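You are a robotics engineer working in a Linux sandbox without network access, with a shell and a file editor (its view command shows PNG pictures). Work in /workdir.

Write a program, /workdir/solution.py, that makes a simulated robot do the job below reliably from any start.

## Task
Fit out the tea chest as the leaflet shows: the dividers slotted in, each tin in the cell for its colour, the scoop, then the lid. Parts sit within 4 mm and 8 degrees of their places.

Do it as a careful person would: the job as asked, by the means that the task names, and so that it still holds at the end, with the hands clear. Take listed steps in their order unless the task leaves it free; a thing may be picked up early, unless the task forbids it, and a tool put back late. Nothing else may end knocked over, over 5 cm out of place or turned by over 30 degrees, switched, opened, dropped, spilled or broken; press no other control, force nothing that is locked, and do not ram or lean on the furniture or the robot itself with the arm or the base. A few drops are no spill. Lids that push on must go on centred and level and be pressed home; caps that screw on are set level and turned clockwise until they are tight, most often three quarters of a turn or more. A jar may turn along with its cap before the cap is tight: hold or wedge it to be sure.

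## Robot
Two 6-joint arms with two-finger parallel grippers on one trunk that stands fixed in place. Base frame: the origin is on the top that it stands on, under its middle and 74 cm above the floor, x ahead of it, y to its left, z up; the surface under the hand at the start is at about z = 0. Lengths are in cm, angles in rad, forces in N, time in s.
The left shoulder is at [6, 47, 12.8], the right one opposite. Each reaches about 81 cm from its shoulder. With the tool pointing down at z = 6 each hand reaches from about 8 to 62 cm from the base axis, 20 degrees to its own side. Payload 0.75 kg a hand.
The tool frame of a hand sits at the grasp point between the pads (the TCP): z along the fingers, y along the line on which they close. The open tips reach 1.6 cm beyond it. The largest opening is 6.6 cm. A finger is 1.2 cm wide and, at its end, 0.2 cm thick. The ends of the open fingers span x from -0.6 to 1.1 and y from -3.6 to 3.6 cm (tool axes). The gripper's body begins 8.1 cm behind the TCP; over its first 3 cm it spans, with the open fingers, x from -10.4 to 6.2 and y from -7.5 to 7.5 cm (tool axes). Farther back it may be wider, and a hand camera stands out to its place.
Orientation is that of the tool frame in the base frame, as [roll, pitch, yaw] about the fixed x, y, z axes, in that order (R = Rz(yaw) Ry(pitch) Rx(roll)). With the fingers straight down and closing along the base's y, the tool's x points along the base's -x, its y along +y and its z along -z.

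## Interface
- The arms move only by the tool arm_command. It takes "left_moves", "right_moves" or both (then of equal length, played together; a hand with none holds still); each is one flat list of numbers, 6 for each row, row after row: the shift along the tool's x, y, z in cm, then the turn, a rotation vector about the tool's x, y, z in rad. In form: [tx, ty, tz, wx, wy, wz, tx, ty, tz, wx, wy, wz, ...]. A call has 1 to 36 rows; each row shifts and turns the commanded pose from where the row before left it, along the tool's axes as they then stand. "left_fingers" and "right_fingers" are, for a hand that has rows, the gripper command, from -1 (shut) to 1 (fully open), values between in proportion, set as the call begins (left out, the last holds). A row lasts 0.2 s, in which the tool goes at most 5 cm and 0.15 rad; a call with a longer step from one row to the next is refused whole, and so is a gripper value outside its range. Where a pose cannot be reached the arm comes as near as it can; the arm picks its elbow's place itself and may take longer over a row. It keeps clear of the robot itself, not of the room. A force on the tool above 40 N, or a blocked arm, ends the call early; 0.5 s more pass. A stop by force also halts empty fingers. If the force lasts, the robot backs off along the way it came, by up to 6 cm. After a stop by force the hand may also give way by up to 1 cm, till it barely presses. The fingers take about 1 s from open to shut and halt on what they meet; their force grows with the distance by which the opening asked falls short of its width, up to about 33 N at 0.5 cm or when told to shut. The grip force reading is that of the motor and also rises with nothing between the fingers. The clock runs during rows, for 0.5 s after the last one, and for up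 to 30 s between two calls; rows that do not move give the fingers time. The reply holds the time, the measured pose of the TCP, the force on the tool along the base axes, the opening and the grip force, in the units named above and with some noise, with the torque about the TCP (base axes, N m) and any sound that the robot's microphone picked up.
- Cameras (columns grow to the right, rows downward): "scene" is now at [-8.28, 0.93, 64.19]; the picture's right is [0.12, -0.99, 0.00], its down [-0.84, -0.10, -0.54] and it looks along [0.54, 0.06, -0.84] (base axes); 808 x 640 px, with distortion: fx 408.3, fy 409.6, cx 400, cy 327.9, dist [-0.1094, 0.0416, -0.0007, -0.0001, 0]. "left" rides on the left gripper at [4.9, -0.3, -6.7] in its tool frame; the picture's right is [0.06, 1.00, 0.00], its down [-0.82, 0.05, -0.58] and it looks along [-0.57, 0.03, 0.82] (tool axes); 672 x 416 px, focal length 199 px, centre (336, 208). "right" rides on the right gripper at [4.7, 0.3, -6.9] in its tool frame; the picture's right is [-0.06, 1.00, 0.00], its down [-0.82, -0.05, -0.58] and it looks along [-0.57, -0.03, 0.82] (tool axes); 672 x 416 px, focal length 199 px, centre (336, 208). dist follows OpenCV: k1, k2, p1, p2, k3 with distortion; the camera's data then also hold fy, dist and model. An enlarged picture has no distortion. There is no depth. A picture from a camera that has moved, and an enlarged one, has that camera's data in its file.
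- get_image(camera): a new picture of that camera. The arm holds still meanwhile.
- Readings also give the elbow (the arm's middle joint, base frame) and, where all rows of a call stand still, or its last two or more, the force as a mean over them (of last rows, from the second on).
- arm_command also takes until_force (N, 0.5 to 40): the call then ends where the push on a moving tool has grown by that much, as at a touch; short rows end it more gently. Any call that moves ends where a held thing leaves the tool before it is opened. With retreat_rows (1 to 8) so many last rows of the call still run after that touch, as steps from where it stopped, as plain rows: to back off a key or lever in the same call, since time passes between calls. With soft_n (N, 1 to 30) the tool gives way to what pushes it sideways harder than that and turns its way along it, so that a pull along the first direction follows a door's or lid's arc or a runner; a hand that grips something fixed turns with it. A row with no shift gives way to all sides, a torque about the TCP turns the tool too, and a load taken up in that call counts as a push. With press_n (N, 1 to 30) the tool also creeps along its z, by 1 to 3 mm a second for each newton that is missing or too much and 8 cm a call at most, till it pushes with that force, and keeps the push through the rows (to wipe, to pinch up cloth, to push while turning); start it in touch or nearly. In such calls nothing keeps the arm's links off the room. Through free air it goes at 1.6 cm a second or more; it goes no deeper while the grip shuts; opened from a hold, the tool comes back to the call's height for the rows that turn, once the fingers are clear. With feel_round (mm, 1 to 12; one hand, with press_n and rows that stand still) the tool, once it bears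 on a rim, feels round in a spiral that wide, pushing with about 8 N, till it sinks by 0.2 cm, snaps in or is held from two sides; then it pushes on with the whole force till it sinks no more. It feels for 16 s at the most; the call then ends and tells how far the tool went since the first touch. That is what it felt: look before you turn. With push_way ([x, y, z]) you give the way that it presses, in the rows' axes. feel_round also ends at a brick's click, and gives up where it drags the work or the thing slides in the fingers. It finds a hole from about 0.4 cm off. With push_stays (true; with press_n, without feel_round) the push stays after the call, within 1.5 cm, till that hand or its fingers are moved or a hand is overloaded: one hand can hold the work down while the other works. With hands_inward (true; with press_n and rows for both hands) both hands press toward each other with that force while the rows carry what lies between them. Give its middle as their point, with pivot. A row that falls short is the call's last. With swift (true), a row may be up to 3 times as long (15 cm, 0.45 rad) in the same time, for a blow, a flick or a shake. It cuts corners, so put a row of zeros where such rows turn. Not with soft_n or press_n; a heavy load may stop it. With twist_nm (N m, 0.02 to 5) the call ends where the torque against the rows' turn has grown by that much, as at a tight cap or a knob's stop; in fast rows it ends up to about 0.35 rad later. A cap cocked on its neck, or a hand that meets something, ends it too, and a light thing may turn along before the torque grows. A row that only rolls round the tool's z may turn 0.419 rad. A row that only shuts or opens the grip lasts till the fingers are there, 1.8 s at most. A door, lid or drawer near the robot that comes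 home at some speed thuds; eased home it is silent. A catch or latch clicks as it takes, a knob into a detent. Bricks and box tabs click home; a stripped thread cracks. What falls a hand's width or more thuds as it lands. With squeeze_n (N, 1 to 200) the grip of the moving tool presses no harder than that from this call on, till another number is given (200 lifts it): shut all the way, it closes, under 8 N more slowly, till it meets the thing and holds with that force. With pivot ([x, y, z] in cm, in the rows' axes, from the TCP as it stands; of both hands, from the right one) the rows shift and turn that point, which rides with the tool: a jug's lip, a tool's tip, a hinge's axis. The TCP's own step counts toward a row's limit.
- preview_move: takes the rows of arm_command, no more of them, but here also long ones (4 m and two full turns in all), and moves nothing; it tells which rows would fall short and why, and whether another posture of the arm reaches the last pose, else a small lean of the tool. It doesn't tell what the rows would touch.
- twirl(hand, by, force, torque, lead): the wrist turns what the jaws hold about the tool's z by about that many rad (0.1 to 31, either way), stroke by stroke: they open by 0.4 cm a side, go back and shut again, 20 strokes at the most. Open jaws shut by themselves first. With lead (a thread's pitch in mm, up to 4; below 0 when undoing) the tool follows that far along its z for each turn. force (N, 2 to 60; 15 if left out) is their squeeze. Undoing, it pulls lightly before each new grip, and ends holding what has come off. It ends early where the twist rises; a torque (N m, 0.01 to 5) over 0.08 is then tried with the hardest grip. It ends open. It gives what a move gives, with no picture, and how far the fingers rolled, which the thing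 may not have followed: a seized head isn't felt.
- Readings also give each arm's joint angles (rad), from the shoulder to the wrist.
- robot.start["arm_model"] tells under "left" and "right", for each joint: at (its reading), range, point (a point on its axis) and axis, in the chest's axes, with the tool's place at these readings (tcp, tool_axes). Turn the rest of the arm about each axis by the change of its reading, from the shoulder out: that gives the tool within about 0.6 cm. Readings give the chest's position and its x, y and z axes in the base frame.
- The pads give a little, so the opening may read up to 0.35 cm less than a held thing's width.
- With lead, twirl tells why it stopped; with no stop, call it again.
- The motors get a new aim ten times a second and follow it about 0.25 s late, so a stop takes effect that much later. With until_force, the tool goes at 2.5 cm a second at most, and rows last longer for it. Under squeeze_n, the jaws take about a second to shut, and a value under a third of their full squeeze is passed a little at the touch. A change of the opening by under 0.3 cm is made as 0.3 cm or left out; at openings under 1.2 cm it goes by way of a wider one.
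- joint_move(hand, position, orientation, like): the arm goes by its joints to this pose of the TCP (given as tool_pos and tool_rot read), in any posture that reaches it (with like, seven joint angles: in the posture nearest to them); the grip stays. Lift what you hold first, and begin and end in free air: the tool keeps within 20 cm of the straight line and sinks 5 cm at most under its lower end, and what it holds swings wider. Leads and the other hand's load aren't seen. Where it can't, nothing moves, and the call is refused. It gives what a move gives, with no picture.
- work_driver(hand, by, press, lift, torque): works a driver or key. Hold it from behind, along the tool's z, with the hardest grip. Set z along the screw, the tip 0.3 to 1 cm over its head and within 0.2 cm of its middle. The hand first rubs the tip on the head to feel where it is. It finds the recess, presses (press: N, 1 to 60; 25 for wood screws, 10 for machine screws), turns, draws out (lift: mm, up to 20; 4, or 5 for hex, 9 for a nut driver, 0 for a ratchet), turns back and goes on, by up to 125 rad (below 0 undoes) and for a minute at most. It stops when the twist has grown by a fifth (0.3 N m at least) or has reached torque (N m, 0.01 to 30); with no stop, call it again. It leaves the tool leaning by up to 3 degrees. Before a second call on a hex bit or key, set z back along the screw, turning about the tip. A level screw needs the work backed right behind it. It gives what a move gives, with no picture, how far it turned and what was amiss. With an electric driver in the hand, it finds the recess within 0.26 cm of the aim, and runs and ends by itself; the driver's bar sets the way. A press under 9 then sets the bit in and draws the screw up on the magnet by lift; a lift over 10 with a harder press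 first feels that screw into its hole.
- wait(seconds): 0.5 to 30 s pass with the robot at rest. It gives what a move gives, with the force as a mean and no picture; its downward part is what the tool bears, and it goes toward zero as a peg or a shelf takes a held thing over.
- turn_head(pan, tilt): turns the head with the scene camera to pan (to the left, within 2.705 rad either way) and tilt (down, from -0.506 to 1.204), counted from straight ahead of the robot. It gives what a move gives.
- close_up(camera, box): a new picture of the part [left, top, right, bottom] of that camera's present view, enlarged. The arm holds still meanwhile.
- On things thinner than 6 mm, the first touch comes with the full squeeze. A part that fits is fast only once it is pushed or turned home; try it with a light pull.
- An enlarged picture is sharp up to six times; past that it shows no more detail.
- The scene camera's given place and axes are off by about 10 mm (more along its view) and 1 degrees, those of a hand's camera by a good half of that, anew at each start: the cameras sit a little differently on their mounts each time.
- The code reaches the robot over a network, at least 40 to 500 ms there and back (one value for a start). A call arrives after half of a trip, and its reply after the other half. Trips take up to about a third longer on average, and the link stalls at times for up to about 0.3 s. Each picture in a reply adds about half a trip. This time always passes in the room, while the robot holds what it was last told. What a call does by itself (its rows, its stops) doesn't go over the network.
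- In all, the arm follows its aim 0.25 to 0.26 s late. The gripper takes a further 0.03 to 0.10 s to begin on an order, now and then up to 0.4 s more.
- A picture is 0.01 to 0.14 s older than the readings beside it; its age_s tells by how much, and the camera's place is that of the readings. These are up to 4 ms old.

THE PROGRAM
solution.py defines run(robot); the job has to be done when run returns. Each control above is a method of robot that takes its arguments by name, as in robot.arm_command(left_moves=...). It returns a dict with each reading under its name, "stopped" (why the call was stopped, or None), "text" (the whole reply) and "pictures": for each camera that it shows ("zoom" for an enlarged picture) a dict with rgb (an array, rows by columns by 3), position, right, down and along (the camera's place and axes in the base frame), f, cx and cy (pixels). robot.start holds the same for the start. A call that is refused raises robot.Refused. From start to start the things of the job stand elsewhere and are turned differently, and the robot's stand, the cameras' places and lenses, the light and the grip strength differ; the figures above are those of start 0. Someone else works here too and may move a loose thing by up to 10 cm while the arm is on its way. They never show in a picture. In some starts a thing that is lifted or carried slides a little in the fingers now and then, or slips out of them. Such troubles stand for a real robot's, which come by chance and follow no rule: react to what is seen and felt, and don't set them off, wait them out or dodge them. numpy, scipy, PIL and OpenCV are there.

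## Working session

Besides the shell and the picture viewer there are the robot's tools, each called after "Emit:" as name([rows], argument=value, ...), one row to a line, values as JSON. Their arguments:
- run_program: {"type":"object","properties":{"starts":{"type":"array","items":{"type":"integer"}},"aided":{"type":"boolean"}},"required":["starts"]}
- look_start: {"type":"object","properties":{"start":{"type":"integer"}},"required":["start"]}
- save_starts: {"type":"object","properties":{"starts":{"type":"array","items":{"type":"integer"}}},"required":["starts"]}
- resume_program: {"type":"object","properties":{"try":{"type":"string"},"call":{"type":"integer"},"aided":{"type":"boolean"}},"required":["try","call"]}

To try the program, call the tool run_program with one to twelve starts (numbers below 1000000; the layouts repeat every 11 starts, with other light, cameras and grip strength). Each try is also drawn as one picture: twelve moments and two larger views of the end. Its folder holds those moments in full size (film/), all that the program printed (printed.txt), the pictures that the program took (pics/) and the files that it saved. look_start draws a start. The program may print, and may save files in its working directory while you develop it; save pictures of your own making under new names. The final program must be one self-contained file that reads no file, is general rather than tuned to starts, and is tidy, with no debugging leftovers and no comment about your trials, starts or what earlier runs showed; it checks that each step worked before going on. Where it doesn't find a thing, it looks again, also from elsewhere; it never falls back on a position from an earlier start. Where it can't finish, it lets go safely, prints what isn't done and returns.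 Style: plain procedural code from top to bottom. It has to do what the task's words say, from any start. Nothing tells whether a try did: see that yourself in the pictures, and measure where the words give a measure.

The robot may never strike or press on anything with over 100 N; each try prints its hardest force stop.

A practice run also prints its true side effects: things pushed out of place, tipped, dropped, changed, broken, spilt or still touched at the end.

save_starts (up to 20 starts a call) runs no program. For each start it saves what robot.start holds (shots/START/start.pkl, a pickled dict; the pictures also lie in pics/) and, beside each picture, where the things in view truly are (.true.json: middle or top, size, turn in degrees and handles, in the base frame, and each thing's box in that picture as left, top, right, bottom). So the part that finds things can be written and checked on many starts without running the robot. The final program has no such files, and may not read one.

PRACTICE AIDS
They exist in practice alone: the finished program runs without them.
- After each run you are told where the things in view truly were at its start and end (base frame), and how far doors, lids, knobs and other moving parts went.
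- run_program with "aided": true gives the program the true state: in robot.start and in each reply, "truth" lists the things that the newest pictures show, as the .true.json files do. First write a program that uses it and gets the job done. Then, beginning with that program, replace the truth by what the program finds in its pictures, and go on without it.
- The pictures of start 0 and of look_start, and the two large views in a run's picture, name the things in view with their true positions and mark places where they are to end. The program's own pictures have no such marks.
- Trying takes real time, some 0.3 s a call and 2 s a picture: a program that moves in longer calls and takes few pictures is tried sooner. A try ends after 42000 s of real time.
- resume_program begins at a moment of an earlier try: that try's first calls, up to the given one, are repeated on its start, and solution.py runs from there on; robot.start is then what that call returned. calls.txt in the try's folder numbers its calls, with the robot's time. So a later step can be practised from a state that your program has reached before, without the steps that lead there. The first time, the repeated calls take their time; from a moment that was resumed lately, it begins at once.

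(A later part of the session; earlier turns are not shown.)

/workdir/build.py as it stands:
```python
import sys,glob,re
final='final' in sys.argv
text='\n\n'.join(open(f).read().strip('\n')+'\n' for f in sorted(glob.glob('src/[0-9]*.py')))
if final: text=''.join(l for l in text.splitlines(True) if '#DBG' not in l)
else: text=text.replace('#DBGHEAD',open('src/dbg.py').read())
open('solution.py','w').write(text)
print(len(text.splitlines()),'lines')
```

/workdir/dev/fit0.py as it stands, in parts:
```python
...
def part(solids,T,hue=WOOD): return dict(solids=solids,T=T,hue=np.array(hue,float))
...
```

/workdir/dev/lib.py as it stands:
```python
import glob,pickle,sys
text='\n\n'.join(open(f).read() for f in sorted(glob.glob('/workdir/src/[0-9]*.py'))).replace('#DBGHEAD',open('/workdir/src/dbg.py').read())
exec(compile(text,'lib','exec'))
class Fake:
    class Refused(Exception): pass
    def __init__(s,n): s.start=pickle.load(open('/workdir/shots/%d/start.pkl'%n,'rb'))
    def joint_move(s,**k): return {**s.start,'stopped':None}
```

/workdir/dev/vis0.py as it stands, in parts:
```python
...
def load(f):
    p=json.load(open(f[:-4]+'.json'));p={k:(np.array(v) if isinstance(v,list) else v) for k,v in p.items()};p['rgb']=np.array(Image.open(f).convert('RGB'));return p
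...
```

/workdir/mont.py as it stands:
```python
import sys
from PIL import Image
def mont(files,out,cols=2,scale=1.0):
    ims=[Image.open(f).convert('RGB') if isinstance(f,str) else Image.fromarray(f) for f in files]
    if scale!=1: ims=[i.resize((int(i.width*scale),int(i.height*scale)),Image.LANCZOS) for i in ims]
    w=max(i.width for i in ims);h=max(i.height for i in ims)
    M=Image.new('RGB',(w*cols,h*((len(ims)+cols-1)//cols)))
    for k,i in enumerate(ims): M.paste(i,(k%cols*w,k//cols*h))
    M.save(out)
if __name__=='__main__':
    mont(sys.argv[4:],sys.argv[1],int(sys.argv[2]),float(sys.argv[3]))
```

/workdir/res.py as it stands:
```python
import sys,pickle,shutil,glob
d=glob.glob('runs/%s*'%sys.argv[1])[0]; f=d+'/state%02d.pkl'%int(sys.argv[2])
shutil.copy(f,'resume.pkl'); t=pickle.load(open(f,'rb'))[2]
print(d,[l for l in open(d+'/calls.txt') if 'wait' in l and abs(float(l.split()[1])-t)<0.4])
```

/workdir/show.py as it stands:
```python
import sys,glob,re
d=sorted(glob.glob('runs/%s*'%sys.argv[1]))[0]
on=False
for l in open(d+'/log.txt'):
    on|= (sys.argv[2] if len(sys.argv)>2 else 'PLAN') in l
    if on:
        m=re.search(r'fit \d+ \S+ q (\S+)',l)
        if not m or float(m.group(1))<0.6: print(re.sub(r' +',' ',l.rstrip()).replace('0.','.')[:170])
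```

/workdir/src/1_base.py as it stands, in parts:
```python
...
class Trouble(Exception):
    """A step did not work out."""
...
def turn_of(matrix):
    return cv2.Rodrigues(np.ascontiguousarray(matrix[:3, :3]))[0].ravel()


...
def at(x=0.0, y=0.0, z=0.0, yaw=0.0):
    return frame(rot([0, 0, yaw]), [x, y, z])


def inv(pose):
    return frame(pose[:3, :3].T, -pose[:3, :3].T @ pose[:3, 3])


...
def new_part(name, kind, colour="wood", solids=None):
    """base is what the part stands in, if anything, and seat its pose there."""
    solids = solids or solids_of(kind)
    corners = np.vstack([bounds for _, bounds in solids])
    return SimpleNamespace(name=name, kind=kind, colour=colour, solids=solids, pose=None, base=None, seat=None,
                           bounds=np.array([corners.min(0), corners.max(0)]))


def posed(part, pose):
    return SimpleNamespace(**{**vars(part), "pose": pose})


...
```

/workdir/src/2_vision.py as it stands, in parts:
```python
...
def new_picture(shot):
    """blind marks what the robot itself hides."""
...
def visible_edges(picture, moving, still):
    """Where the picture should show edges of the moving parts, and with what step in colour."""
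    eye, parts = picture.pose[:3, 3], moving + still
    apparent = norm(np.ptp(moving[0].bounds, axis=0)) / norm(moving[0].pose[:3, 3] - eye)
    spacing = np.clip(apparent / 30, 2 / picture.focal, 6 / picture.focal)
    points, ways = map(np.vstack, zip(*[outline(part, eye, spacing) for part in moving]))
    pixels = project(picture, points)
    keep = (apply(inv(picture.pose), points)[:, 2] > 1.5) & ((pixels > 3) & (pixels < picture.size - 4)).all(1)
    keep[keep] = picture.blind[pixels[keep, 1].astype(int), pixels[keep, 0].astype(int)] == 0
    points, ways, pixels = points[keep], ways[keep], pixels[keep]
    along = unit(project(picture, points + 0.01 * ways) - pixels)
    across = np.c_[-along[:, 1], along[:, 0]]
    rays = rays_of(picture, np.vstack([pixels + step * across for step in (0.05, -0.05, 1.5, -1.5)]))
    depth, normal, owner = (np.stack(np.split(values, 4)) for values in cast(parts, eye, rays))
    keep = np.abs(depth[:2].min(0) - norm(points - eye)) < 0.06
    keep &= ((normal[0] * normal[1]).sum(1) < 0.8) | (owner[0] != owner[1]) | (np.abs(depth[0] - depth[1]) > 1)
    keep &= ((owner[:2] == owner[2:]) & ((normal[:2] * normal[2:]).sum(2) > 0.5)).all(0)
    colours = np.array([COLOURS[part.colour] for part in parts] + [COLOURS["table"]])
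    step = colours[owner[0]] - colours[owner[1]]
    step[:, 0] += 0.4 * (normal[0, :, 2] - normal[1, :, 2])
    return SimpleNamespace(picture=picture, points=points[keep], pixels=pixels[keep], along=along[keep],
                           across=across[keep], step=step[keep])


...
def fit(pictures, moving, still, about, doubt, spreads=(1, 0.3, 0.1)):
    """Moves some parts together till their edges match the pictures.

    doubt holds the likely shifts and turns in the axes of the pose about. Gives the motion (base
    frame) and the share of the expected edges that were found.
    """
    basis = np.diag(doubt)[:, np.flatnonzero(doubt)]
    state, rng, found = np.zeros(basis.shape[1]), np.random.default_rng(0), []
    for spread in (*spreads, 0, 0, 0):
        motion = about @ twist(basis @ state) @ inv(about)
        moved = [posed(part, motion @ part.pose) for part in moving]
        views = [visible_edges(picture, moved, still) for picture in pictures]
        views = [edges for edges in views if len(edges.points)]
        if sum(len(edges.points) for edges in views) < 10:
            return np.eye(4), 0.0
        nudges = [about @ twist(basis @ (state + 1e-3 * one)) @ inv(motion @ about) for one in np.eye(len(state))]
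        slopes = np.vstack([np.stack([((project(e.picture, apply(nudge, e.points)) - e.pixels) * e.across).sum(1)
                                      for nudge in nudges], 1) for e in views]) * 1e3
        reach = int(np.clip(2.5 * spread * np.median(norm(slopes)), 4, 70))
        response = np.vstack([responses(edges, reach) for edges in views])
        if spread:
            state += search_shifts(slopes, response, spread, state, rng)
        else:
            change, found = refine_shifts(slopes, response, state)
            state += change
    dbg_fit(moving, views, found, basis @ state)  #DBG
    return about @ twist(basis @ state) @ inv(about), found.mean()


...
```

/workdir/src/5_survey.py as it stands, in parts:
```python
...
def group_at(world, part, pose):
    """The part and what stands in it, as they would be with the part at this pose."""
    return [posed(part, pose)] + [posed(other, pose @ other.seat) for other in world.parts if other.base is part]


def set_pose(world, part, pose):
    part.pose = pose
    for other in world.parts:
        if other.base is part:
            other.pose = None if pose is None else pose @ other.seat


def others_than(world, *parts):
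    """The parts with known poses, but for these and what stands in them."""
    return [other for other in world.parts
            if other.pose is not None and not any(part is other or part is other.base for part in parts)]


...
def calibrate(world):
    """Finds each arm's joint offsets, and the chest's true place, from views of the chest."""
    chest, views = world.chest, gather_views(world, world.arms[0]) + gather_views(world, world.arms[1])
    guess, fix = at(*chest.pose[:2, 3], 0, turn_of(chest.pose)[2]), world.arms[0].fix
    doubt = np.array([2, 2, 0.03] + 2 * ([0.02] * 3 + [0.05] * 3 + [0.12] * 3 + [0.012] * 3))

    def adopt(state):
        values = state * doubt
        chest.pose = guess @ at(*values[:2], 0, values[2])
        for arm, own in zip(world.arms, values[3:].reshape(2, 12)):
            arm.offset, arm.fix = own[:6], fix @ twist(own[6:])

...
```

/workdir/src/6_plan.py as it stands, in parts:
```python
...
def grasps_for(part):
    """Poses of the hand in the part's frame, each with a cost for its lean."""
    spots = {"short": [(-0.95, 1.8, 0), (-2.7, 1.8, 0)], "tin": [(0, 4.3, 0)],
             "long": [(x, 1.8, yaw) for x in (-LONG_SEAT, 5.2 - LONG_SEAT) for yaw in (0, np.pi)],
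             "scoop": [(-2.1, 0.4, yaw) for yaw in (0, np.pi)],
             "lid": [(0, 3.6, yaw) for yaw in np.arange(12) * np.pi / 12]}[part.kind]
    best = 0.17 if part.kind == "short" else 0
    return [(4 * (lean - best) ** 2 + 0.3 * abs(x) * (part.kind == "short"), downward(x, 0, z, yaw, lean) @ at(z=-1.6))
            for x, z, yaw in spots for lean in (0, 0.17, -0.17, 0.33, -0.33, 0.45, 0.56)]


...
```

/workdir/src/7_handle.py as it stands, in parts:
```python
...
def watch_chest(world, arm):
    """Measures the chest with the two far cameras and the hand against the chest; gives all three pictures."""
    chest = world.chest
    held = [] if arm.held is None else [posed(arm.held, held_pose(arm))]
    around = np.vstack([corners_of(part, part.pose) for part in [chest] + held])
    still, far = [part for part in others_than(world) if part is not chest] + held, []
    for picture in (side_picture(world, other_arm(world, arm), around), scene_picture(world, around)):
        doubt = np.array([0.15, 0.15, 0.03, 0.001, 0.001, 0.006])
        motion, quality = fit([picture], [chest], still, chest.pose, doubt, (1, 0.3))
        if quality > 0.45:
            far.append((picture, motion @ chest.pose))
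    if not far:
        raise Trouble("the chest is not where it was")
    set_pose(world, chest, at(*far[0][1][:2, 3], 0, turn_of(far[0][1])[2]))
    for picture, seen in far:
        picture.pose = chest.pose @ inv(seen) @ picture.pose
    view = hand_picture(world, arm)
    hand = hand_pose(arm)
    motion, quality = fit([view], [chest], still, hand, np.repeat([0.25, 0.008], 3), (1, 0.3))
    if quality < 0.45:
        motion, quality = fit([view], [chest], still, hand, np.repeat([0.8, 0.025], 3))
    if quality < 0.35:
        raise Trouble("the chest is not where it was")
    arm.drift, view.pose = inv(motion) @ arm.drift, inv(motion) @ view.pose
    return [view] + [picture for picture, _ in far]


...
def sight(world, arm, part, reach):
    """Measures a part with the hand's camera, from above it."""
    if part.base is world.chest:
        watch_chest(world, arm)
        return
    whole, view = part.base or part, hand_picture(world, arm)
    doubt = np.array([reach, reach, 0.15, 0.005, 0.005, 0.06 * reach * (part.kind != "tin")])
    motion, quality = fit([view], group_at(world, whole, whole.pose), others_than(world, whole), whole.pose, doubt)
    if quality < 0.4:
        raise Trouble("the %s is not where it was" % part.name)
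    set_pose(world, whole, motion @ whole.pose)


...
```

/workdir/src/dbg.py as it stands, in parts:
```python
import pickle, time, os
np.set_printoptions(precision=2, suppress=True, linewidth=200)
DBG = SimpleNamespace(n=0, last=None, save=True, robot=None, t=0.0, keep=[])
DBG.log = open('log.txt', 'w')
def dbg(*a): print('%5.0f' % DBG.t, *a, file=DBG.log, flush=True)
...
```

Emit:
run_program(starts=[2], aided=true)

```text
start 2: the program ran to its end; ended at 328 s after 228 calls; force stops 0; side effects: tc rest is still touched; picture: runs/016_start2/film.png
truly, at the start (base frame, cm): short divider middle [43.9, -23.0, 2.9], turned 2.0 degrees; short divider middle [44.1, -27.4, 2.9], turned 2.0 degrees; short divider middle [44.3, -31.8, 2.9], turned 2.0 degrees; short divider middle [44.4, -36.2, 2.9], turned 2.0 degrees; long divider middle [40.7, 3.4, 2.9], turned -91.0 degrees; black tea tin middle [29.8, 28.9, 3.1], turned 162.0 degrees; green tea tin middle [9.2, 24.1, 3.1], turned 23.0 degrees; red tea tin middle [56.7, 31.1, 3.1], turned 34.0 degrees; yellow tea tin middle [30.0, 20.2, 3.1], turned -144.0 degrees; blue tea tin middle [16.3, 3.0, 3.1], turned -38.0 degrees; white tea tin middle [16.2, 14.8, 3.1], turned -43.0 degrees; purple tea tin middle [42.4, 27.9, 3.1], turned -16.0 degrees; orange tea tin middle [53.5, 41.2, 3.1], turned -69.0 degrees; tea scoop middle [43.9, -13.9, 1.0], turned -83.0 degrees; chest lid middle [24.1, -37.7, 2.7], turned 120.0 degrees; tea chest middle [30.5, 0.0, 3.0], turned -90.0 degrees
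truly, at the end (base frame, cm): short divider middle [30.6, 7.8, 2.7], turned 0.0 degrees; short divider middle [30.5, 2.6, 2.7], turned 0.0 degrees; short divider middle [30.5, -2.6, 2.7], turned 0.0 degrees; short divider middle [30.5, -7.8, 2.7], turned 0.0 degrees; long divider middle [40.7, 3.4, 2.9], turned -91.0 degrees; black tea tin middle [29.8, 28.9, 3.1], turned 162.0 degrees; green tea tin middle [9.2, 24.1, 3.1], turned 23.0 degrees; red tea tin middle [56.7, 31.1, 3.1], turned 34.0 degrees; yellow tea tin middle [30.0, 20.2, 3.1], turned -144.0 degrees; blue tea tin middle [16.3, 3.0, 3.1], turned -38.0 degrees; white tea tin middle [16.2, 14.8, 3.1], turned -43.0 degrees; purple tea tin middle [42.4, 27.9, 3.1], turned -16.0 degrees; orange tea tin middle [53.5, 41.2, 3.1], turned -69.0 degrees; tea scoop middle [43.9, -13.9, 1.0], turned -83.0 degrees; chest lid middle [24.1, -37.7, 2.7], turned 120.0 degrees; divider rest middle [40.7, 3.6, 1.2], turned -90.0 degrees
the fingers missed the long divider
```

```bash
cd /workdir && python3 show.py 016
```

```text
 59 PLAN short divider right cost 1.47 hold (-1.65 .00 3.24 | 18.0 25.8 18.0) to (.00 7.80 .80 | .0 .0 .0) .4s
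 96 pick error [.05 . .02] [ .22 .08 -.08]
 98 down error [ .01 .03 -.05] [-.06 .09 .12]
 99 gap .3 force 32.9 grip (-.06 .01 3.66 | 179.9 -25.8 179.8)
 111 seen error [-.09 -.11 .3 -.09 -.19 .14] grip (.10 -.07 3.55 | 178.8 -26.3 -179.0)
 115 read error [ .02 .02 -.05 .02 -.01 -.02]
 115 seen error [ .19 -.11 -.23 .19 -.26 -.14] grip (-.18 -.07 3.46 | 179.1 -25.7 -178.5)
 120 read error [-.04 -.01 .01 -.04 . -. ]
 122 read error [.04 .01 .03 .04 .01 .03]
 124 read error [-.05 .03 -.08 -.05 .03 -.05]
 125 read error [ .01 -.05 .03 .01 -.06 -.02]
 125 seen error [-.01 -.09 -.19 -.01 -.11 -.26] grip (-.07 -.07 3.59 | 178.7 -25.7 -178.6)
 130 read error [-.02 .03 -.02 -.02 .02 .03]
 130 seen error [-.02 -.01 -.05 -.02 -.01 -. ] grip (-.04 -.08 3.59 | 178.6 -25.7 -178.6)
 133 stage 4.3 felt [-.05 -.07 -.14 -.05 -.06 -.09] seen [ .01 -.03 -.18 .02 -.05 -.11] force [-.1, 1.2, .5]
 139 stage .8 felt [ .04 -.01 .04 .04 .01 .13] seen [ .04 -.06 .01 .03 .03 .07] force [-.2, 1.1, 1.8]
 145 PLACED short divider q .79 [ .03 -.02 .02 .03 .08 -.03]
 145 PLAN short divider right cost .46 hold (-1.22 .00 3.38 | 18.0 9.7 18.0) to (.00 2.60 .80 | .0 .0 .0) .3s
 157 pick error [.09 .04 .08] [.32 .02 .03]
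 158 down error [-.01 -.01 -.05] [-.01 .06 -.04]
 159 gap .3 force 33.0 grip (-.64 .06 3.49 | -179.9 -9.7 179.9)
 172 seen error [-.03 -.12 .33 -.03 -.09 .31] grip (-.66 -.04 3.42 | 179.3 -9.8 -179.2)
 177 read error [ .08 .03 .01 .08 -.02 .01]
 179 read error [-.12 .01 -.02 -.12 .03 -.05]
 180 read error [ .01 -.06 .02 .01 -.05 .04]
 180 seen error [ . -.08 -.06 . -.08 -.07] grip (-.64 -.05 3.42 | 179.1 -9.9 -179.2)
 186 read error [.03 .02 .04 .03 .02 .02]
 188 read error [ .01 .03 -.03 .02 -.02 .01]
 188 seen error [ .01 .01 -.05 .01 -.04 -.05] grip (-.65 -.05 3.41 | 179.1 -1.0 -179.2)
 192 stage 4.3 felt [ .02 -.04 -.17 .02 -.06 -.15] seen [-.01 -.03 -.19 -.01 -.05 -.18] force [.0, .3, 1.7]
 199 stage .8 felt [ .03 .01 .06 .03 -. .08] seen [ .11 -.02 .05 .11 .02 . ] force [.8, 2.0, 3.9]
 206 PLACED short divider q .72 [-. -.04 .04 -. .04 -.04]
 206 PLAN short divider right cost .45 hold (-1.22 .00 3.38 | 18.0 9.7 18.0) to (.00 -2.60 .80 | .0 .0 .0) .2s
 218 pick error [ .01 -.04 -.01] [ .01 .08 -.1 ]
 220 down error [-. -.1 .04] [.21 .04 .26]
 221 gap .3 force 33.0 grip (-.63 .16 3.40 | -179.6 -9.6 179.5)
 233 seen error [-. -.03 .35 -. -.03 .32] grip (-.62 -.02 3.34 | 18.0 -9.8 -179.7)
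 239 read error [-.01 -. .06 -.01 -.03 .06]
 239 seen error [ . .01 .05 . -.01 .05] grip (-.63 -.01 3.34 | -18.0 -9.8 -179.8)
 244 stage 4.3 felt [ . .01 -.19 . . -.18] seen [-.01 . -.22 -.01 .02 -.21] force [-.5, .5, 1.8]
 250 stage .8 felt [.01 .01 .02 .01 .05 .05] seen [ .1 .02 .05 .1 .06 -.06] force [.4, .0, 3.8]
 258 PLACED short divider q .79 [ .01 .01 .03 .01 .05 -.01]
 258 PLAN short divider right cost .44 hold (-1.22 .00 3.38 | 18.0 9.7 18.0) to (.00 -7.80 .80 | .0 .0 .0) .1s
 270 pick error [.1 .01 .01] [.05 .07 .2 ]
 272 down error [ .03 -.01 .02] [-.02 .05 -. ]
 273 gap .3 force 32.7 grip (-.69 .01 3.45 | 18.0 -9.6 179.9)
 285 seen error [-.04 -.04 .35 -.04 -.1 .29] grip (-.70 .00 3.29 | -179.5 -1.0 -179.6)
 291 read error [ .03 . -.02 .03 -.02 -.02]
 293 read error [-.02 .01 .03 -.01 -.02 .06]
 293 seen error [-. -.04 -.16 -. -.02 -.12] grip (-.68 .01 3.43 | -179.0 -1.0 -18.0)
 297 stage 4.3 felt [ .01 -.02 -.25 .01 .03 -.2 ] seen [-.03 -. -.23 -.04 .07 -.21] force [.1, .1, 1.5]
 304 stage .8 felt [ .08 -.02 .17 .08 .06 .22] seen [ .04 .02 .03 .04 .07 -. ] force [-.9, -.5, 4.9]
 312 PLACED short divider q .90 [-.03 .02 .05 -.03 .05 -. ]
 312 PLAN long divider right cost .53 hold (-2.72 .00 3.31 | 18.0 18.9 18.0) to (.00 2.20 .80 | .0 .0 9.0) .4s
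 325 pick error [ .05 -.02 -.11] [.04 .32 .28]
 327 down error [-.04 .03 .01] [-.21 -.06 .18]
 328 gap 1.58 force 32.9 grip (-1.58 .02 3.92 | 18.0 -18.8 -18.0)
```

```bash
cd /workdir && sed -i "s/\.replace('0\.','\.')//; s/print(re.sub(r' +',' ',l.rstrip())/print(re.sub(r'(?<![0-9])0\\\\.','.',re.sub(r' +',' ',l.rstrip()))/" show.py && tail -1 show.py && ls runs/016_start2/*.jpg | tail -3; ls runs/016_start2/pics | tail -4; python3 - <<'E'
from mont import mont
import glob,cv2
d='runs/016_start2/'
f=sorted(glob.glob(d+'f*rest.jpg'))
a=cv2.imread(f[1])[150:500]; b=cv2.imread(f[-1])
import numpy as np
cv2.imwrite('/tmp/m.png',np.vstack([a,np.pad(b,((0,0),(0,a.shape[1]-b.shape[1]),(0,0)))]))
E
```

```text
        if not m or float(m.group(1))<0.6: print(re.sub(r'(?<![0-9])0\.','.',re.sub(r' +',' ',l.rstrip()))[:170])
runs/016_start2/f169_short_divider.jpg
runs/016_start2/f170_rest.jpg
runs/016_start2/f171_rest.jpg
257_right.json
257_right.png
260_right.json
260_right.png
```

View /tmp/m.png

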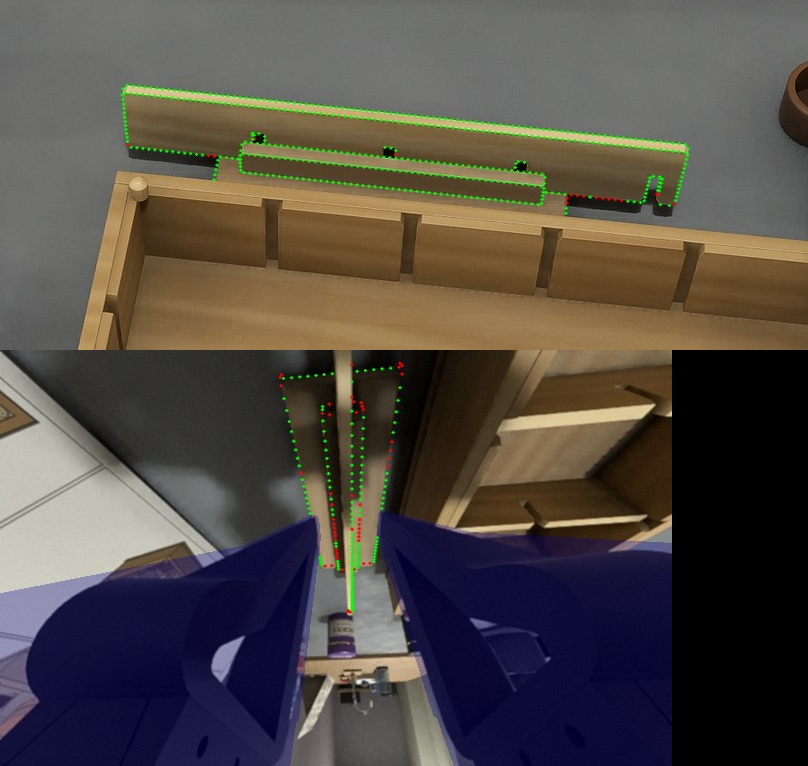

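```bash
cd /workdir && tail -7 runs/016_start2/log.txt; grep -n "rest" runs/016_start2/log.txt | head; python3 - <<'E'
import cv2,numpy as np,glob
d='runs/016_start2/'
a=cv2.imread(glob.glob(d+'f171*')[0])[0:300,220:460]; b=cv2.imread(d+'pics/260_right.png')[0:300,220:460]
f=sorted(glob.glob(d+'film/*'))[-3:]; print(f)
cv2.imwrite('/tmp/m.png',cv2.resize(np.hstack([a,b]),None,fx=2.2,fy=2.2))
E
```

```text
  312 PLACED short divider q 0.90 [-0.03  0.02  0.05 -0.03  0.05 -0.  ]
  312 PLAN long divider right cost 0.53 hold (-2.72 0.00 3.31 | 180.0 18.9 180.0) to (0.00 2.20 0.80 | 0.0 0.0 90.0) 0.4s
  323    fit 170 rest q 0.69 n 226 [-0.26 -0.05 -0.14] [-0.05 -0.09 -0.19]
  325    fit 171 rest q 0.73 n 196 [ 0.01  0.04 -0.23] [-0.12 -0.03  0.14]
  325   pick error [ 0.05 -0.02 -0.11] [0.04 0.32 0.28]
  327   down error [-0.04  0.03  0.01] [-0.21 -0.06  0.18]
  328   gap 1.58 force 32.9 grip (-1.58 0.02 3.92 | 180.0 -18.8 -180.0)
41:   59    fit 30 rest q 0.98 n 212 [-0.23  0.72 -0.05] [ 0.    0.   -0.08]
42:   59   try rest [41.2  4. ] q 0.98 cover 0.63
43:   59    fit 31 rest q 0.96 n 460 [ 0.01 -0.07 -0.03] [ 0.    0.   -0.28]
45:   59 found rest (40.55 3.78 -0.08 | 0.0 0.0 89.6) 0.49/0.96
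259:  323    fit 170 rest q 0.69 n 226 [-0.26 -0.05 -0.14] [-0.05 -0.09 -0.19]
260:  325    fit 171 rest q 0.73 n 196 [ 0.01  0.04 -0.23] [-0.12 -0.03  0.14]
['runs/016_start2/film/09_236s.png', 'runs/016_start2/film/10_283s.png', 'runs/016_start2/film/11_328s.png']
```

View /tmp/m.png

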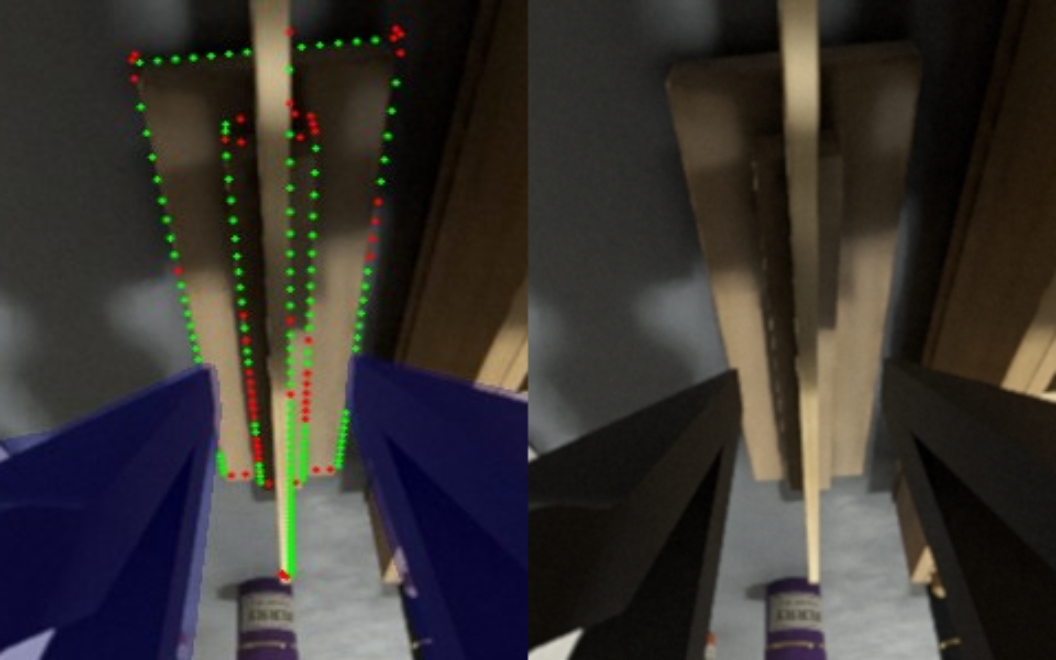

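```bash
cd /workdir && python3 - <<'E'
p='src/7_handle.py'; s=open(p).read()
s=s.replace('''    doubt = np.array([reach, reach, 0.15, 0.005, 0.005, 0.06 * reach * (part.kind != "tin")])
    motion, quality = fit([view], group_at(world, whole, whole.pose), others_than(world, whole), whole.pose, doubt)
''','''    doubt = np.array([reach, reach, 0.1 if part.base is None else 0.03, 0.003, 0.003, 0.06 * reach * (part.kind != "tin")])
    pose = on_table(whole.pose)
    motion, quality = fit([view], group_at(world, whole, pose), others_than(world, whole), pose, doubt)
''').replace("set_pose(world, whole, motion @ whole.pose)","set_pose(world, whole, motion @ pose)")
s=s.replace("at(*far[0][1][:2, 3], 0, turn_of(far[0][1])[2])","on_table(far[0][1])")
open(p,'w').write(s)
p='src/1_base.py'; s=open(p).read()
s=s.replace('''def inv(pose):''','''def on_table(pose):
    return at(*pose[:2, 3], 0, np.arctan2(pose[1, 0], pose[0, 0]))


def inv(pose):''')
open(p,'w').write(s)
p='src/5_survey.py'; s=open(p).read()
s=s.replace("at(*chest.pose[:2, 3], 0, turn_of(chest.pose)[2])","on_table(chest.pose)")
open(p,'w').write(s)
p='src/6_plan.py'; s=open(p).read()
s=s.replace("(-0.95, 1.8, 0), (-2.7, 1.8, 0)","(-0.95, 1.9, 0), (-2.7, 1.9, 0)").replace("(x, 1.8, yaw)","(x, 1.9, yaw)")
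open(p,'w').write(s)
E
python3 build.py; python3 res.py 016 4; python3 - <<'E'
import json,glob
seen={}
for f in glob.glob('/workdir/shots/2/pics/*.true.json'):
    d=json.load(open(f))
    for t in (d if isinstance(d,list) else d['things']):
        seen[t['name']]=t.get('size')
print(seen)
E
```

```text
1406 lines
runs/016_start2 ['221 317.3 s wait\n']
{'short divider': [10.7, 0.4, 3.4], 'long divider': [21.9, 0.4, 3.4], 'black tea tin': [4.5, 4.5, 6.2], 'green tea tin': [4.5, 4.5, 6.2], 'red tea tin': [4.5, 4.5, 6.2], 'yellow tea tin': [4.5, 4.5, 6.2], 'blue tea tin': [4.5, 4.5, 6.2], 'white tea tin': [4.5, 4.5, 6.2], 'purple tea tin': [4.5, 4.5, 6.2], 'orange tea tin': [4.5, 4.5, 6.2], 'tea scoop': [3.4, 8.7, 2.0], 'chest lid': [27.6, 12.0, 5.4], 'tea chest': [27.8, 12.2, 5.9]}
```

Emit:
resume_program(try="016_start2", call=221, aided=true)

```text
start 2: the program ran to its end; ended at 719 s after 287 calls; force stops 0; side effects: none; picture: runs/017_start2/film.png
truly, at the start (base frame, cm): short divider middle [43.9, -23.0, 2.9], turned 2.0 degrees; short divider middle [44.1, -27.4, 2.9], turned 2.0 degrees; short divider middle [44.3, -31.8, 2.9], turned 2.0 degrees; short divider middle [44.4, -36.2, 2.9], turned 2.0 degrees; long divider middle [40.7, 3.4, 2.9], turned -91.0 degrees; black tea tin middle [29.8, 28.9, 3.1], turned 162.0 degrees; green tea tin middle [9.2, 24.1, 3.1], turned 23.0 degrees; red tea tin middle [56.7, 31.1, 3.1], turned 34.0 degrees; yellow tea tin middle [30.0, 20.2, 3.1], turned -144.0 degrees; blue tea tin middle [16.3, 3.0, 3.1], turned -38.0 degrees; white tea tin middle [16.2, 14.8, 3.1], turned -43.0 degrees; purple tea tin middle [42.4, 27.9, 3.1], turned -16.0 degrees; orange tea tin middle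 [53.5, 41.2, 3.1], turned -69.0 degrees; tea scoop middle [43.9, -13.9, 1.0], turned -83.0 degrees; chest lid middle [24.1, -37.7, 2.7], turned 120.0 degrees; tea chest middle [30.5, 0.0, 3.0], turned -90.0 degrees
truly, at the end (base frame, cm): short divider middle [30.7, 7.7, 2.7], turned -1.0 degrees; short divider middle [30.7, 2.5, 2.7], turned -1.0 degrees; short divider middle [30.6, -2.7, 2.7], turned -1.0 degrees; short divider middle [30.6, -7.9, 2.7], turned -1.0 degrees; long divider middle [30.7, 2.1, 2.7], turned -91.0 degrees; black tea tin middle [33.5, 10.3, 4.1], turned 76.0 degrees; green tea tin middle [33.5, 4.8, 4.1], turned -9.0 degrees; red tea tin middle [33.1, -0.4, 4.1], turned 98.0 degrees; yellow tea tin middle [33.2, -5.6, 4.1], turned -133.0 degrees; blue tea tin middle [16.3, 3.0, 3.1], turned -38.0 degrees; white tea tin middle [16.2, 14.8, 3.1], turned -43.0 degrees; purple tea tin middle [42.4, 27.9, 3.1], turned -16.0 degrees; orange tea tin middle [53.5, 41.2, 3.1], turned -69.0 degrees; tea scoop middle [43.9, -13.9, 1.0], turned -83.0 degrees; chest lid middle [24.1, -37.7, 2.7], turned 120.0 degrees; lid middle [66.0, 52.0, 10.0], turned -78.0 degrees
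the orange tin is not where it was
```

```bash
cd /workdir && python3 show.py 017 | cut -c1-130; python3 - <<'E'
from mont import mont
import glob,cv2
d='runs/017_start2/'
f=sorted(glob.glob(d+'f*.jpg'))
print(f[-1]); cv2.imwrite('/tmp/m.png',cv2.imread(f[-1]))
E
```

```text
 0 PLAN long divider right cost .53 hold (-2.72 .00 3.41 | 180.0 18.9 180.0) to (.00 2.20 .80 | .0 .0 90.0) .4s
 324 fit 1 rest q .59 n 224 [-.31 -.11 -.01] [-.07 .01 -.33]
 327 fit 2 rest q .48 n 216 [-.1 .02 -.01] [-.09 .03 .34]
 327 pick error [.1 . .25] [-.03 .2 .2 ]
 329 fit 3 rest q .52 n 208 [ .05 .05 -.01] [-.01 .02 -.04]
 329 pick error [ .02 -.04 .06] [.03 .17 .21]
 330 down error [ .05 -.03 -. ] [-.04 .09 .23]
 331 gap .3 force 33.3 grip (-1.61 -.03 4.01 | 179.8 -18.7 179.8)
 342 seen error [-.11 -.04 .33 -.02 -.04 .18] grip (-1.90 -.07 4.25 | 178.9 -18.9 -179.3)
 348 read error [ .04 -.02 -.03 .05 -.02 . ]
 348 seen error [-.01 -.05 -.13 .06 -.05 -.2 ] grip (-1.91 -.08 4.25 | 178.8 -19.0 -179.2)
 353 stage 3.6 felt [-.03 -.07 . .01 -.07 -.06] seen [-.03 -.09 -.06 -.02 -.09 -.07] force [-.3, 1.3, 2.0]
 358 stage 1.9 felt [-.01 -.05 -.03 -.1 -.05 -.03] seen [-. -.02 -.09 -.09 -.02 -.02] force [.8, .5, .0]
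 363 stage .8 felt [ .05 .04 -.02 -.11 .03 .04] seen [ .03 .08 -.03 -.04 .07 .05] force [.4, 1.3, 2.3]
 371 PLACED long divider q .92 [ .03 -.04 -.03 -.01 -.04 .01]
 371 PLAN yellow tin left cost .70 hold (-.45 .26 5.81 | 180.0 18.9 150.0) to (2.60 -5.20 .80 | .0 .0 15.0) .7s
 391 pick error [.01 . .11] [.09 .01 .31]
 392 down error [ .05 .01 -.02] [-.12 .41 -.27]
 394 gap 4.36 force 33.1 grip (1.28 -.09 5.59 | -170.5 -16.3 148.7)
 406 seen error [ . .16 2.46 -.01 .17 2.46] grip (1.27 .03 5.57 | -171.1 -15.4 148.8)
 412 read error [-.02 .01 .08 -.03 .02 .08]
 412 seen error [.02 .01 .09 .02 .06 .09] grip (1.25 -.01 5.58 | -171.7 -15.4 148.6)
 417 stage 3.6 felt [ .03 -. -.32 .03 .03 -.32] seen [ .11 -.04 -.35 .02 .02 -.36] force [.7, -.4, 2.1]
 423 stage .8 felt [ .11 -.01 -.03 .02 .04 -.03] seen [-.1 .04 .04 -.05 .06 .04] force [.4, -1.0, .5]
 430 PLACED yellow tin q .64 [-.09 -.05 .1 -.07 -.06 .1 ]
 430 PLAN red tin left cost 1.53 hold (-.00 .00 5.90 | 180.0 .0 165.0) to (2.60 .00 .80 | .0 .0 60.0) 2.3s
 444 fit 60 red_tin q .54 n 68 [-.15 -.01 -.14] [-. .01 . ]
 444 pick error [-.13 .26 .02] [ .04 .09 -.02]
 446 fit 61 red_tin q .57 n 67 [-.01 -.12 -.11] [.01 .01 . ]
 446 pick error [.02 .15 .11] [ .04 .18 -.1 ]
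 448 fit 62 red_tin q .57 n 67 [-.02 .01 -.11] [. .01 . ]
 448 pick error [-.03 -.02 .01] [-.06 .09 -.03]
 449 down error [ .03 -.04 .01] [-.12 .07 .38]
 451 gap 4.36 force 33.0 grip (-.13 .05 5.62 | 179.9 .3 164.6)
 458 fit 66 red_tin q .58 n 138 [-.24 .04 .35] [-1.84 -3.53 -.15]
 464 seen error [.08 .16 2.5 .13 .13 2.5 ] grip (-.58 .23 5.93 | -178.2 4.0 164.5)
 471 read error [ .08 -.02 -. .07 -. -. ]
 474 read error [-.16 .01 -.15 -.16 . -.15]
 478 read error [ .13 -.01 .13 .14 -.01 .13]
 482 read error [ .02 .09 -. .02 .09 -. ]
 482 seen error [ .07 .1 -.1 .05 .15 -.1 ] grip (-.54 .14 5.95 | -178.8 3.5 164.6)
 490 read error [ .05 -.08 .27 .04 -.06 .27]
 493 read error [-.15 .02 -.27 -.13 . -.27]
 497 read error [-.01 .01 .06 -.01 .01 .06]
 497 seen error [-.07 .01 .05 -.06 .02 .05] grip (-.50 .19 5.89 | -178.6 3.4 164.5)
 502 stage 3.6 felt [-.01 -.1 -.15 -.01 -.09 -.15] seen [-.09 -.11 -.11 -.08 -.09 -.11] force [-.3, .4, 1.6]
 509 stage .8 felt [-.28 -.23 .52 -.25 -.21 .52] seen [-.32 -.24 .64 -.28 -.21 .64] force [-.5, -1.0, 9.3]
 514 stage .8 felt [-.44 -.52 .51 -.41 -.47 .51] seen [-.22 -.28 .47 -.27 -.34 .47] force [.1, -1.9, 12.8]
 519 stage .8 felt [-.16 -.36 .4 -.22 -.4 .4 ] seen [-.14 -.26 .43 -.2 -.35 .43] force [.1, -2.0, 13.9]
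 534 fit 102 red_tin q .58 n 143 [-. -.01 .03] [ .11 -.12 .07]
 534 seen error [ .07 -.04 2.54 .08 -.05 2.54] grip (-1.10 .22 6.15 | -177.6 3.8 164.6)
 541 read error [ .07 .07 -.01 .06 .08 -.01]
 544 read error [.01 .01 .03 .01 .01 .03]
 544 seen error [ .13 .06 -.1 .1 .12 -.1 ] grip (-1.15 .19 6.26 | -178.6 3.1 164.4)
 552 read error [ .04 -.01 .14 .03 -.01 .14]
 552 seen error [ .06 -.08 .09 .04 -.03 .09] grip (-1.15 .16 6.29 | -179.2 2.7 164.3)
 558 stage 3.6 felt [-.1 -.08 -.33 -.1 -.06 -.33] seen [-.11 -.06 -.39 -.1 -.01 -.39] force [1.5, -.8, .5]
 565 stage .8 felt [-. -.06 -.21 . -. -.21] seen [-. -.02 -.2 . .03 -.2 ] force [1.2, -.6, 1.2]
 572 PLACED red tin q .73 [-.09 .07 .08 -.14 .05 .08]
 572 PLAN green tin left cost 1.26 hold (.00 .00 5.90 | 180.0 .0 75.0) to (2.60 5.20 .80 | .0 .0 -30.0) 2.1s
 589 pick error [.02 .04 .03] [.06 .37 .09]
 590 down error [-.01 . -. ] [.04 .03 .24]
 592 gap 4.32 force 32.5 grip (.02 -.03 5.82 | -179.9 -.0 74.7)
 605 seen error [.09 .11 2.54 .13 .15 2.54] grip (-.04 .16 5.48 | 175.3 .6 74.6)
 612 read error [-.04 .02 -.06 -.04 .01 -.06]
 612 seen error [-.04 .06 -.11 -.05 .04 -.11] grip (-.04 .13 5.45 | 175.4 .6 74.6)
 617 stage 3.6 felt [-. -.08 .12 -.02 -.09 .12] seen [-.03 -.06 .05 -.05 -.09 .05] force [.7, -.7, .2]
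 624 stage .8 felt [ .1 -.06 .23 .07 -.07 .23] seen [ .37 -.04 .3 .26 -.12 .3 ] force [.1, -.9, 4.6]
 629 fit 148 green_tin q .52 n 73 [-.08 .02 .07] [.42 .54 .06]
 629 stage .8 felt [ .45 -.04 .26 .33 -.11 .25] seen [ .57 .34 .28 .38 -.07 .24] force [1.8, -.6, 11.7]
 634 stage .8 felt [ .62 .34 .23 .43 -.07 .2 ] seen [ .54 .23 .13 .38 -.1 .11] force [.2, 1.6, 14.1]
 642 PLACED green tin q .65 [ .12 -.04 .03 .14 -.03 .03]
 642 PLAN black tin left cost 1.30 hold (-.00 .00 5.90 | 180.0 .0 135.0) to (2.60 10.42 .80 | .0 .0 -90.0) 1.7s
 656 pick error [ .06 .07 -.02] [-.08 .21 -.04]
 658 down error [ .04 .02 -.04] [-.11 .06 .46]
 659 gap 4.36 force 33.1 grip (.04 -.03 5.83 | -180.0 -.2 134.7)
 672 seen error [.1 .08 2.3 .06 .07 2.3 ] grip (.08 .09 5.68 | 178.5 3.0 134.6)
 679 read error [-. .06 -.06 . .05 -.06]
 679 seen error [-.11 .07 .01 -.1 .07 .01] grip (-.06 .02 5.58 | 178.2 3.3 134.5)
 686 read error [-.03 .05 .1 -.02 .05 .1 ]
 686 seen error [ .01 .05 -.08 .01 .03 -.08] grip (-.06 .02 5.60 | 178.3 3.2 134.5)
 691 stage 3.6 felt [ .07 -.04 -.08 .06 -.04 -.08] seen [ . -.01 -.06 .03 -.01 -.06] force [-1.2, -1.0, 1.4]
 698 stage .8 felt [-.03 -.03 .22 .01 -.02 .22] seen [-.03 -.11 .03 .02 -.11 .03] force [.5, .2, 6.4]
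 706 PLACED black tin q .64 [ .14 .08 -.07 .16 .1 -.07]
 706 PLAN orange tin left cost .44 hold (-.27 .00 5.88 | 180.0 9.7 180.0) to (-2.60 -5.20 .80 | .0 .0 -15.0) .8s
 719 fit 188 orange_tin q .29 n 68 [ .19 -. -.02] [-. .01 . ]
runs/017_start2/f188_orange_tin.jpg
```

View /tmp/m.png

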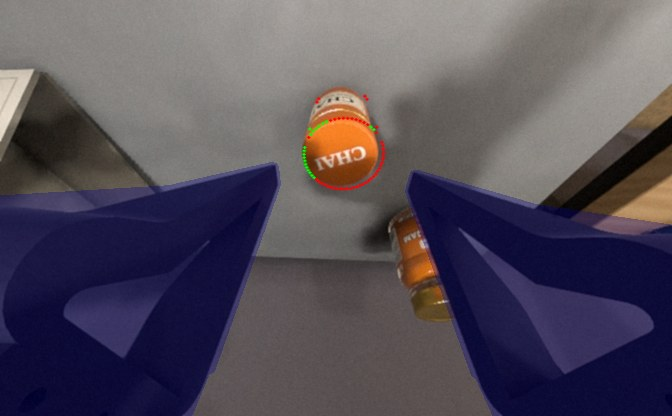

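```bash
cd /workdir && grep -n "green_tin" runs/017_start2/log.txt | cut -c1-90; python3 - <<'E'
import glob,cv2,numpy as np
d='runs/017_start2/'
f=sorted(glob.glob(d+'f*green_tin.jpg'))
rows=[]
for g in (f[4],f[-1]):
    a=cv2.imread(g); print(g,a.shape)
    rows.append(np.hstack([a[:416,150:560],a[:416,672+130:672+540],cv2.resize(a[:,1344:],(525,416)) if a.shape[1]>1400 else np.zeros((416,525,3),np.uint8)]))
cv2.imwrite('/tmp/m.png',np.vstack(rows))
E
```

```text
175:  587    fit 123 green_tin q 0.79 n 62 [ 0.13  0.3  -0.08] [-0.  0.  0.]
176:  589    fit 124 green_tin q 0.87 n 67 [-0.02 -0.   -0.13] [-0. -0.  0.]
183:  599    fit 128 green_tin q 0.68 n 118 [ 0.22  0.01 -0.29] [-1.46 -3.11 -0.07]
187:  605    fit 132 green_tin q 0.62 n 117 [ 0.05  0.01 -0.04] [-0.4  -1.37 -0.03]
193:  612    fit 136 green_tin q 0.73 n 96 [-0.   -0.03 -0.03] [-0.02  0.09 -0.05]
198:  617    fit 140 green_tin q 0.69 n 86 [-0.02 -0.02  0.01] [ 0.11 -0.17 -0.01]
203:  624    fit 144 green_tin q 0.67 n 69 [0.02 0.06 0.01] [-0.2   1.68  0.03]
208:  629    fit 148 green_tin q 0.52 n 73 [-0.08  0.02  0.07] [0.42 0.54 0.06]
209:  629    fit 149 green_tin q 0.75 n 67 [-0.04  0.06  0.02] [3.82 5.49 0.09]
214:  634    fit 153 green_tin q 0.78 n 65 [-0.08 -0.01  0.  ] [-0.37 -1.84 -0.01]
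219:  642    fit 157 green_tin q 0.65 n 124 [0.12 0.03 0.03] [-0.29  0.27 -0.  ]
runs/017_start2/f136_green_tin.jpg (641, 2152, 3)
runs/017_start2/f157_green_tin.jpg (641, 2152, 3)
```

View /tmp/m.png

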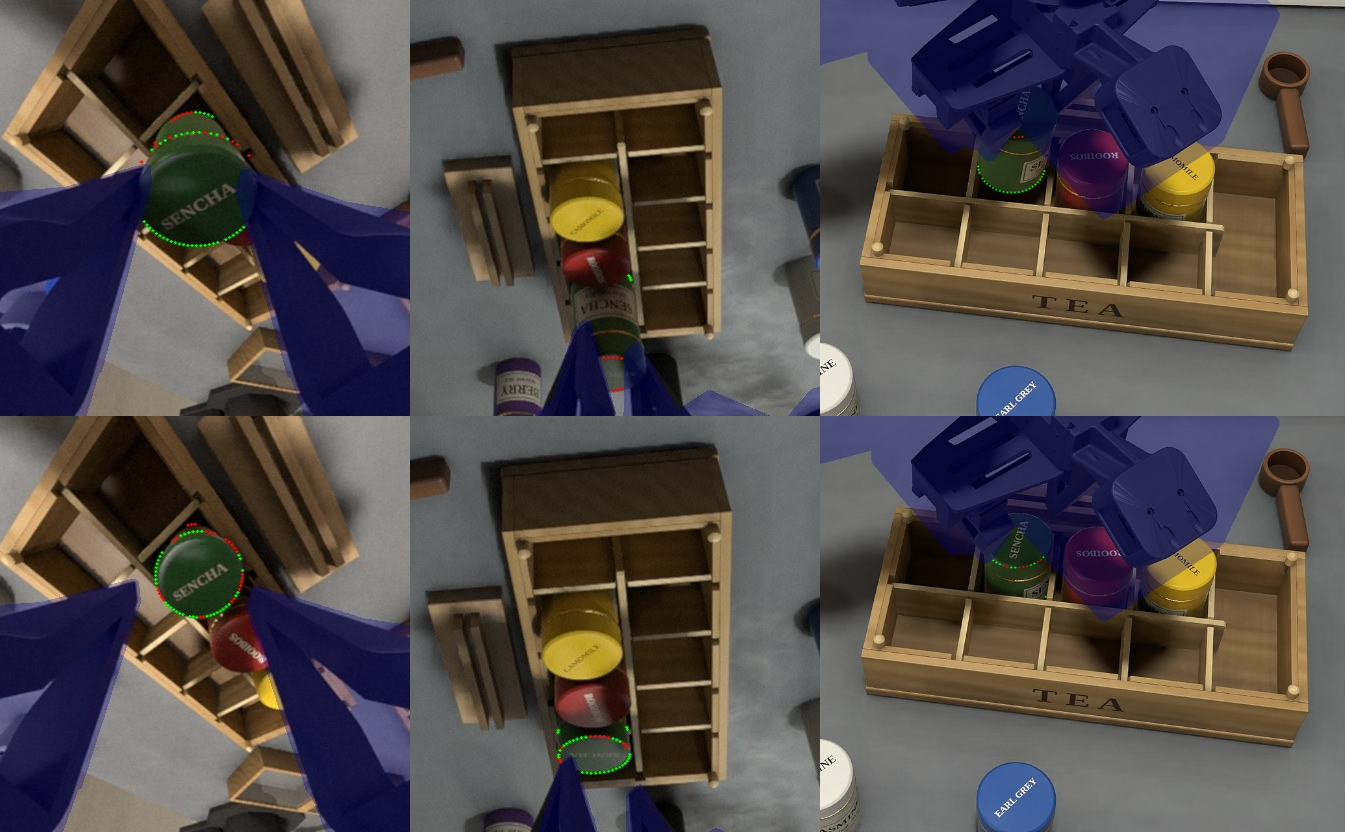

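```bash
cd /workdir && python3 - <<'E'
p='src/2_vision.py'; s=open(p).read()
s=s.replace("for step in (0.05, -0.05, 1.5, -1.5)","for step in (0.002, -0.002, 1.5, -1.5)")
s=s.replace('''    basis = np.diag(doubt)''','''    dbg_keep(pictures, moving, still, about, doubt, spreads)  #DBG
    basis = np.diag(doubt)''')
s=s.replace('''            return np.eye(4), 0.0
''','''            DBG.n += 1  #DBG
            return np.eye(4), 0.0
''')
open(p,'w').write(s)
s=open('src/dbg.py').read()
s=s.replace("import pickle, time, os","import pickle, time, os, zlib")
s=s.replace("DBG.log = open('log.txt', 'w')","DBG.save = 'runs' in os.getcwd(); DBG.log = open('log.txt', 'w') if DBG.save else None")
s+='''def dbg_keep(pictures, moving, still, about, doubt, spreads):
    if not DBG.save: return
    ps = [dict(key=int(p.rgb.astype(int).sum()), pose=p.pose, focal=p.focal, centre=p.centre, blind=zlib.compress(p.blind.tobytes(), 1)) for p in pictures]
    slim = lambda parts: [(p.name, p.kind, p.colour, p.pose) for p in parts]
    with open('fits.pkl', 'ab') as f: pickle.dump((DBG.n + 1, ps, slim(moving), slim(still), about, doubt, spreads), f)
'''
open('src/dbg.py','w').write(s)
open('dev/lib.py','a').write('''
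import os,cv2
class Replay:
    def __init__(s,run):
        s.d=sorted(glob.glob('/workdir/runs/%s*'%run))[0]; s.fits={}
        with open(s.d+'/fits.pkl','rb') as f:
            while True:
                try: r=pickle.load(f); s.fits[r[0]]=r[1:]
                except EOFError: break
        if not os.path.exists(s.d+'/keys.pkl'):
            pickle.dump({int(cv2.imread(f).astype(int).sum()):f for f in glob.glob(s.d+'/pics/*.png')},open(s.d+'/keys.pkl','wb'))
        s.keys=pickle.load(open(s.d+'/keys.pkl','rb'))
    def picture(s,p):
        rgb=cv2.imread(s.keys[p['key']])[...,::-1].copy(); T=p['pose']
        pic=new_picture(dict(rgb=rgb,right=T[:3,0],down=T[:3,1],along=T[:3,2],position=T[:3,3],f=p['focal'],cx=p['centre'][0]+.5,cy=p['centre'][1]+.5))
        pic.blind=np.frombuffer(zlib.decompress(p['blind']),np.uint8).reshape(rgb.shape[:2]).copy(); pic.file=s.keys[p['key']]; return pic
    def get(s,n):
        ps,mv,st,about,doubt,spreads=s.fits[n]
        mk=lambda L:[posed(new_part(a,b,c),d) for a,b,c,d in L]
        return [s.picture(p) for p in ps],mk(mv),mk(st),about,doubt,spreads
    def where(s,word): return [n for n,r in s.fits.items() if word in r[1][0][0]]
''')
p='src/7_handle.py'; s=open(p).read()
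s=s.replace("    if quality < 0.4:\n        raise Trouble(\"the %s is not where","    if quality < 0.2:\n        raise Trouble(\"the %s is not where")
open(p,'w').write(s)
E
python3 build.py; python3 res.py 017 5
```

```text
1413 lines
runs/017_start2 ['265 376.5 s wait\n']
```

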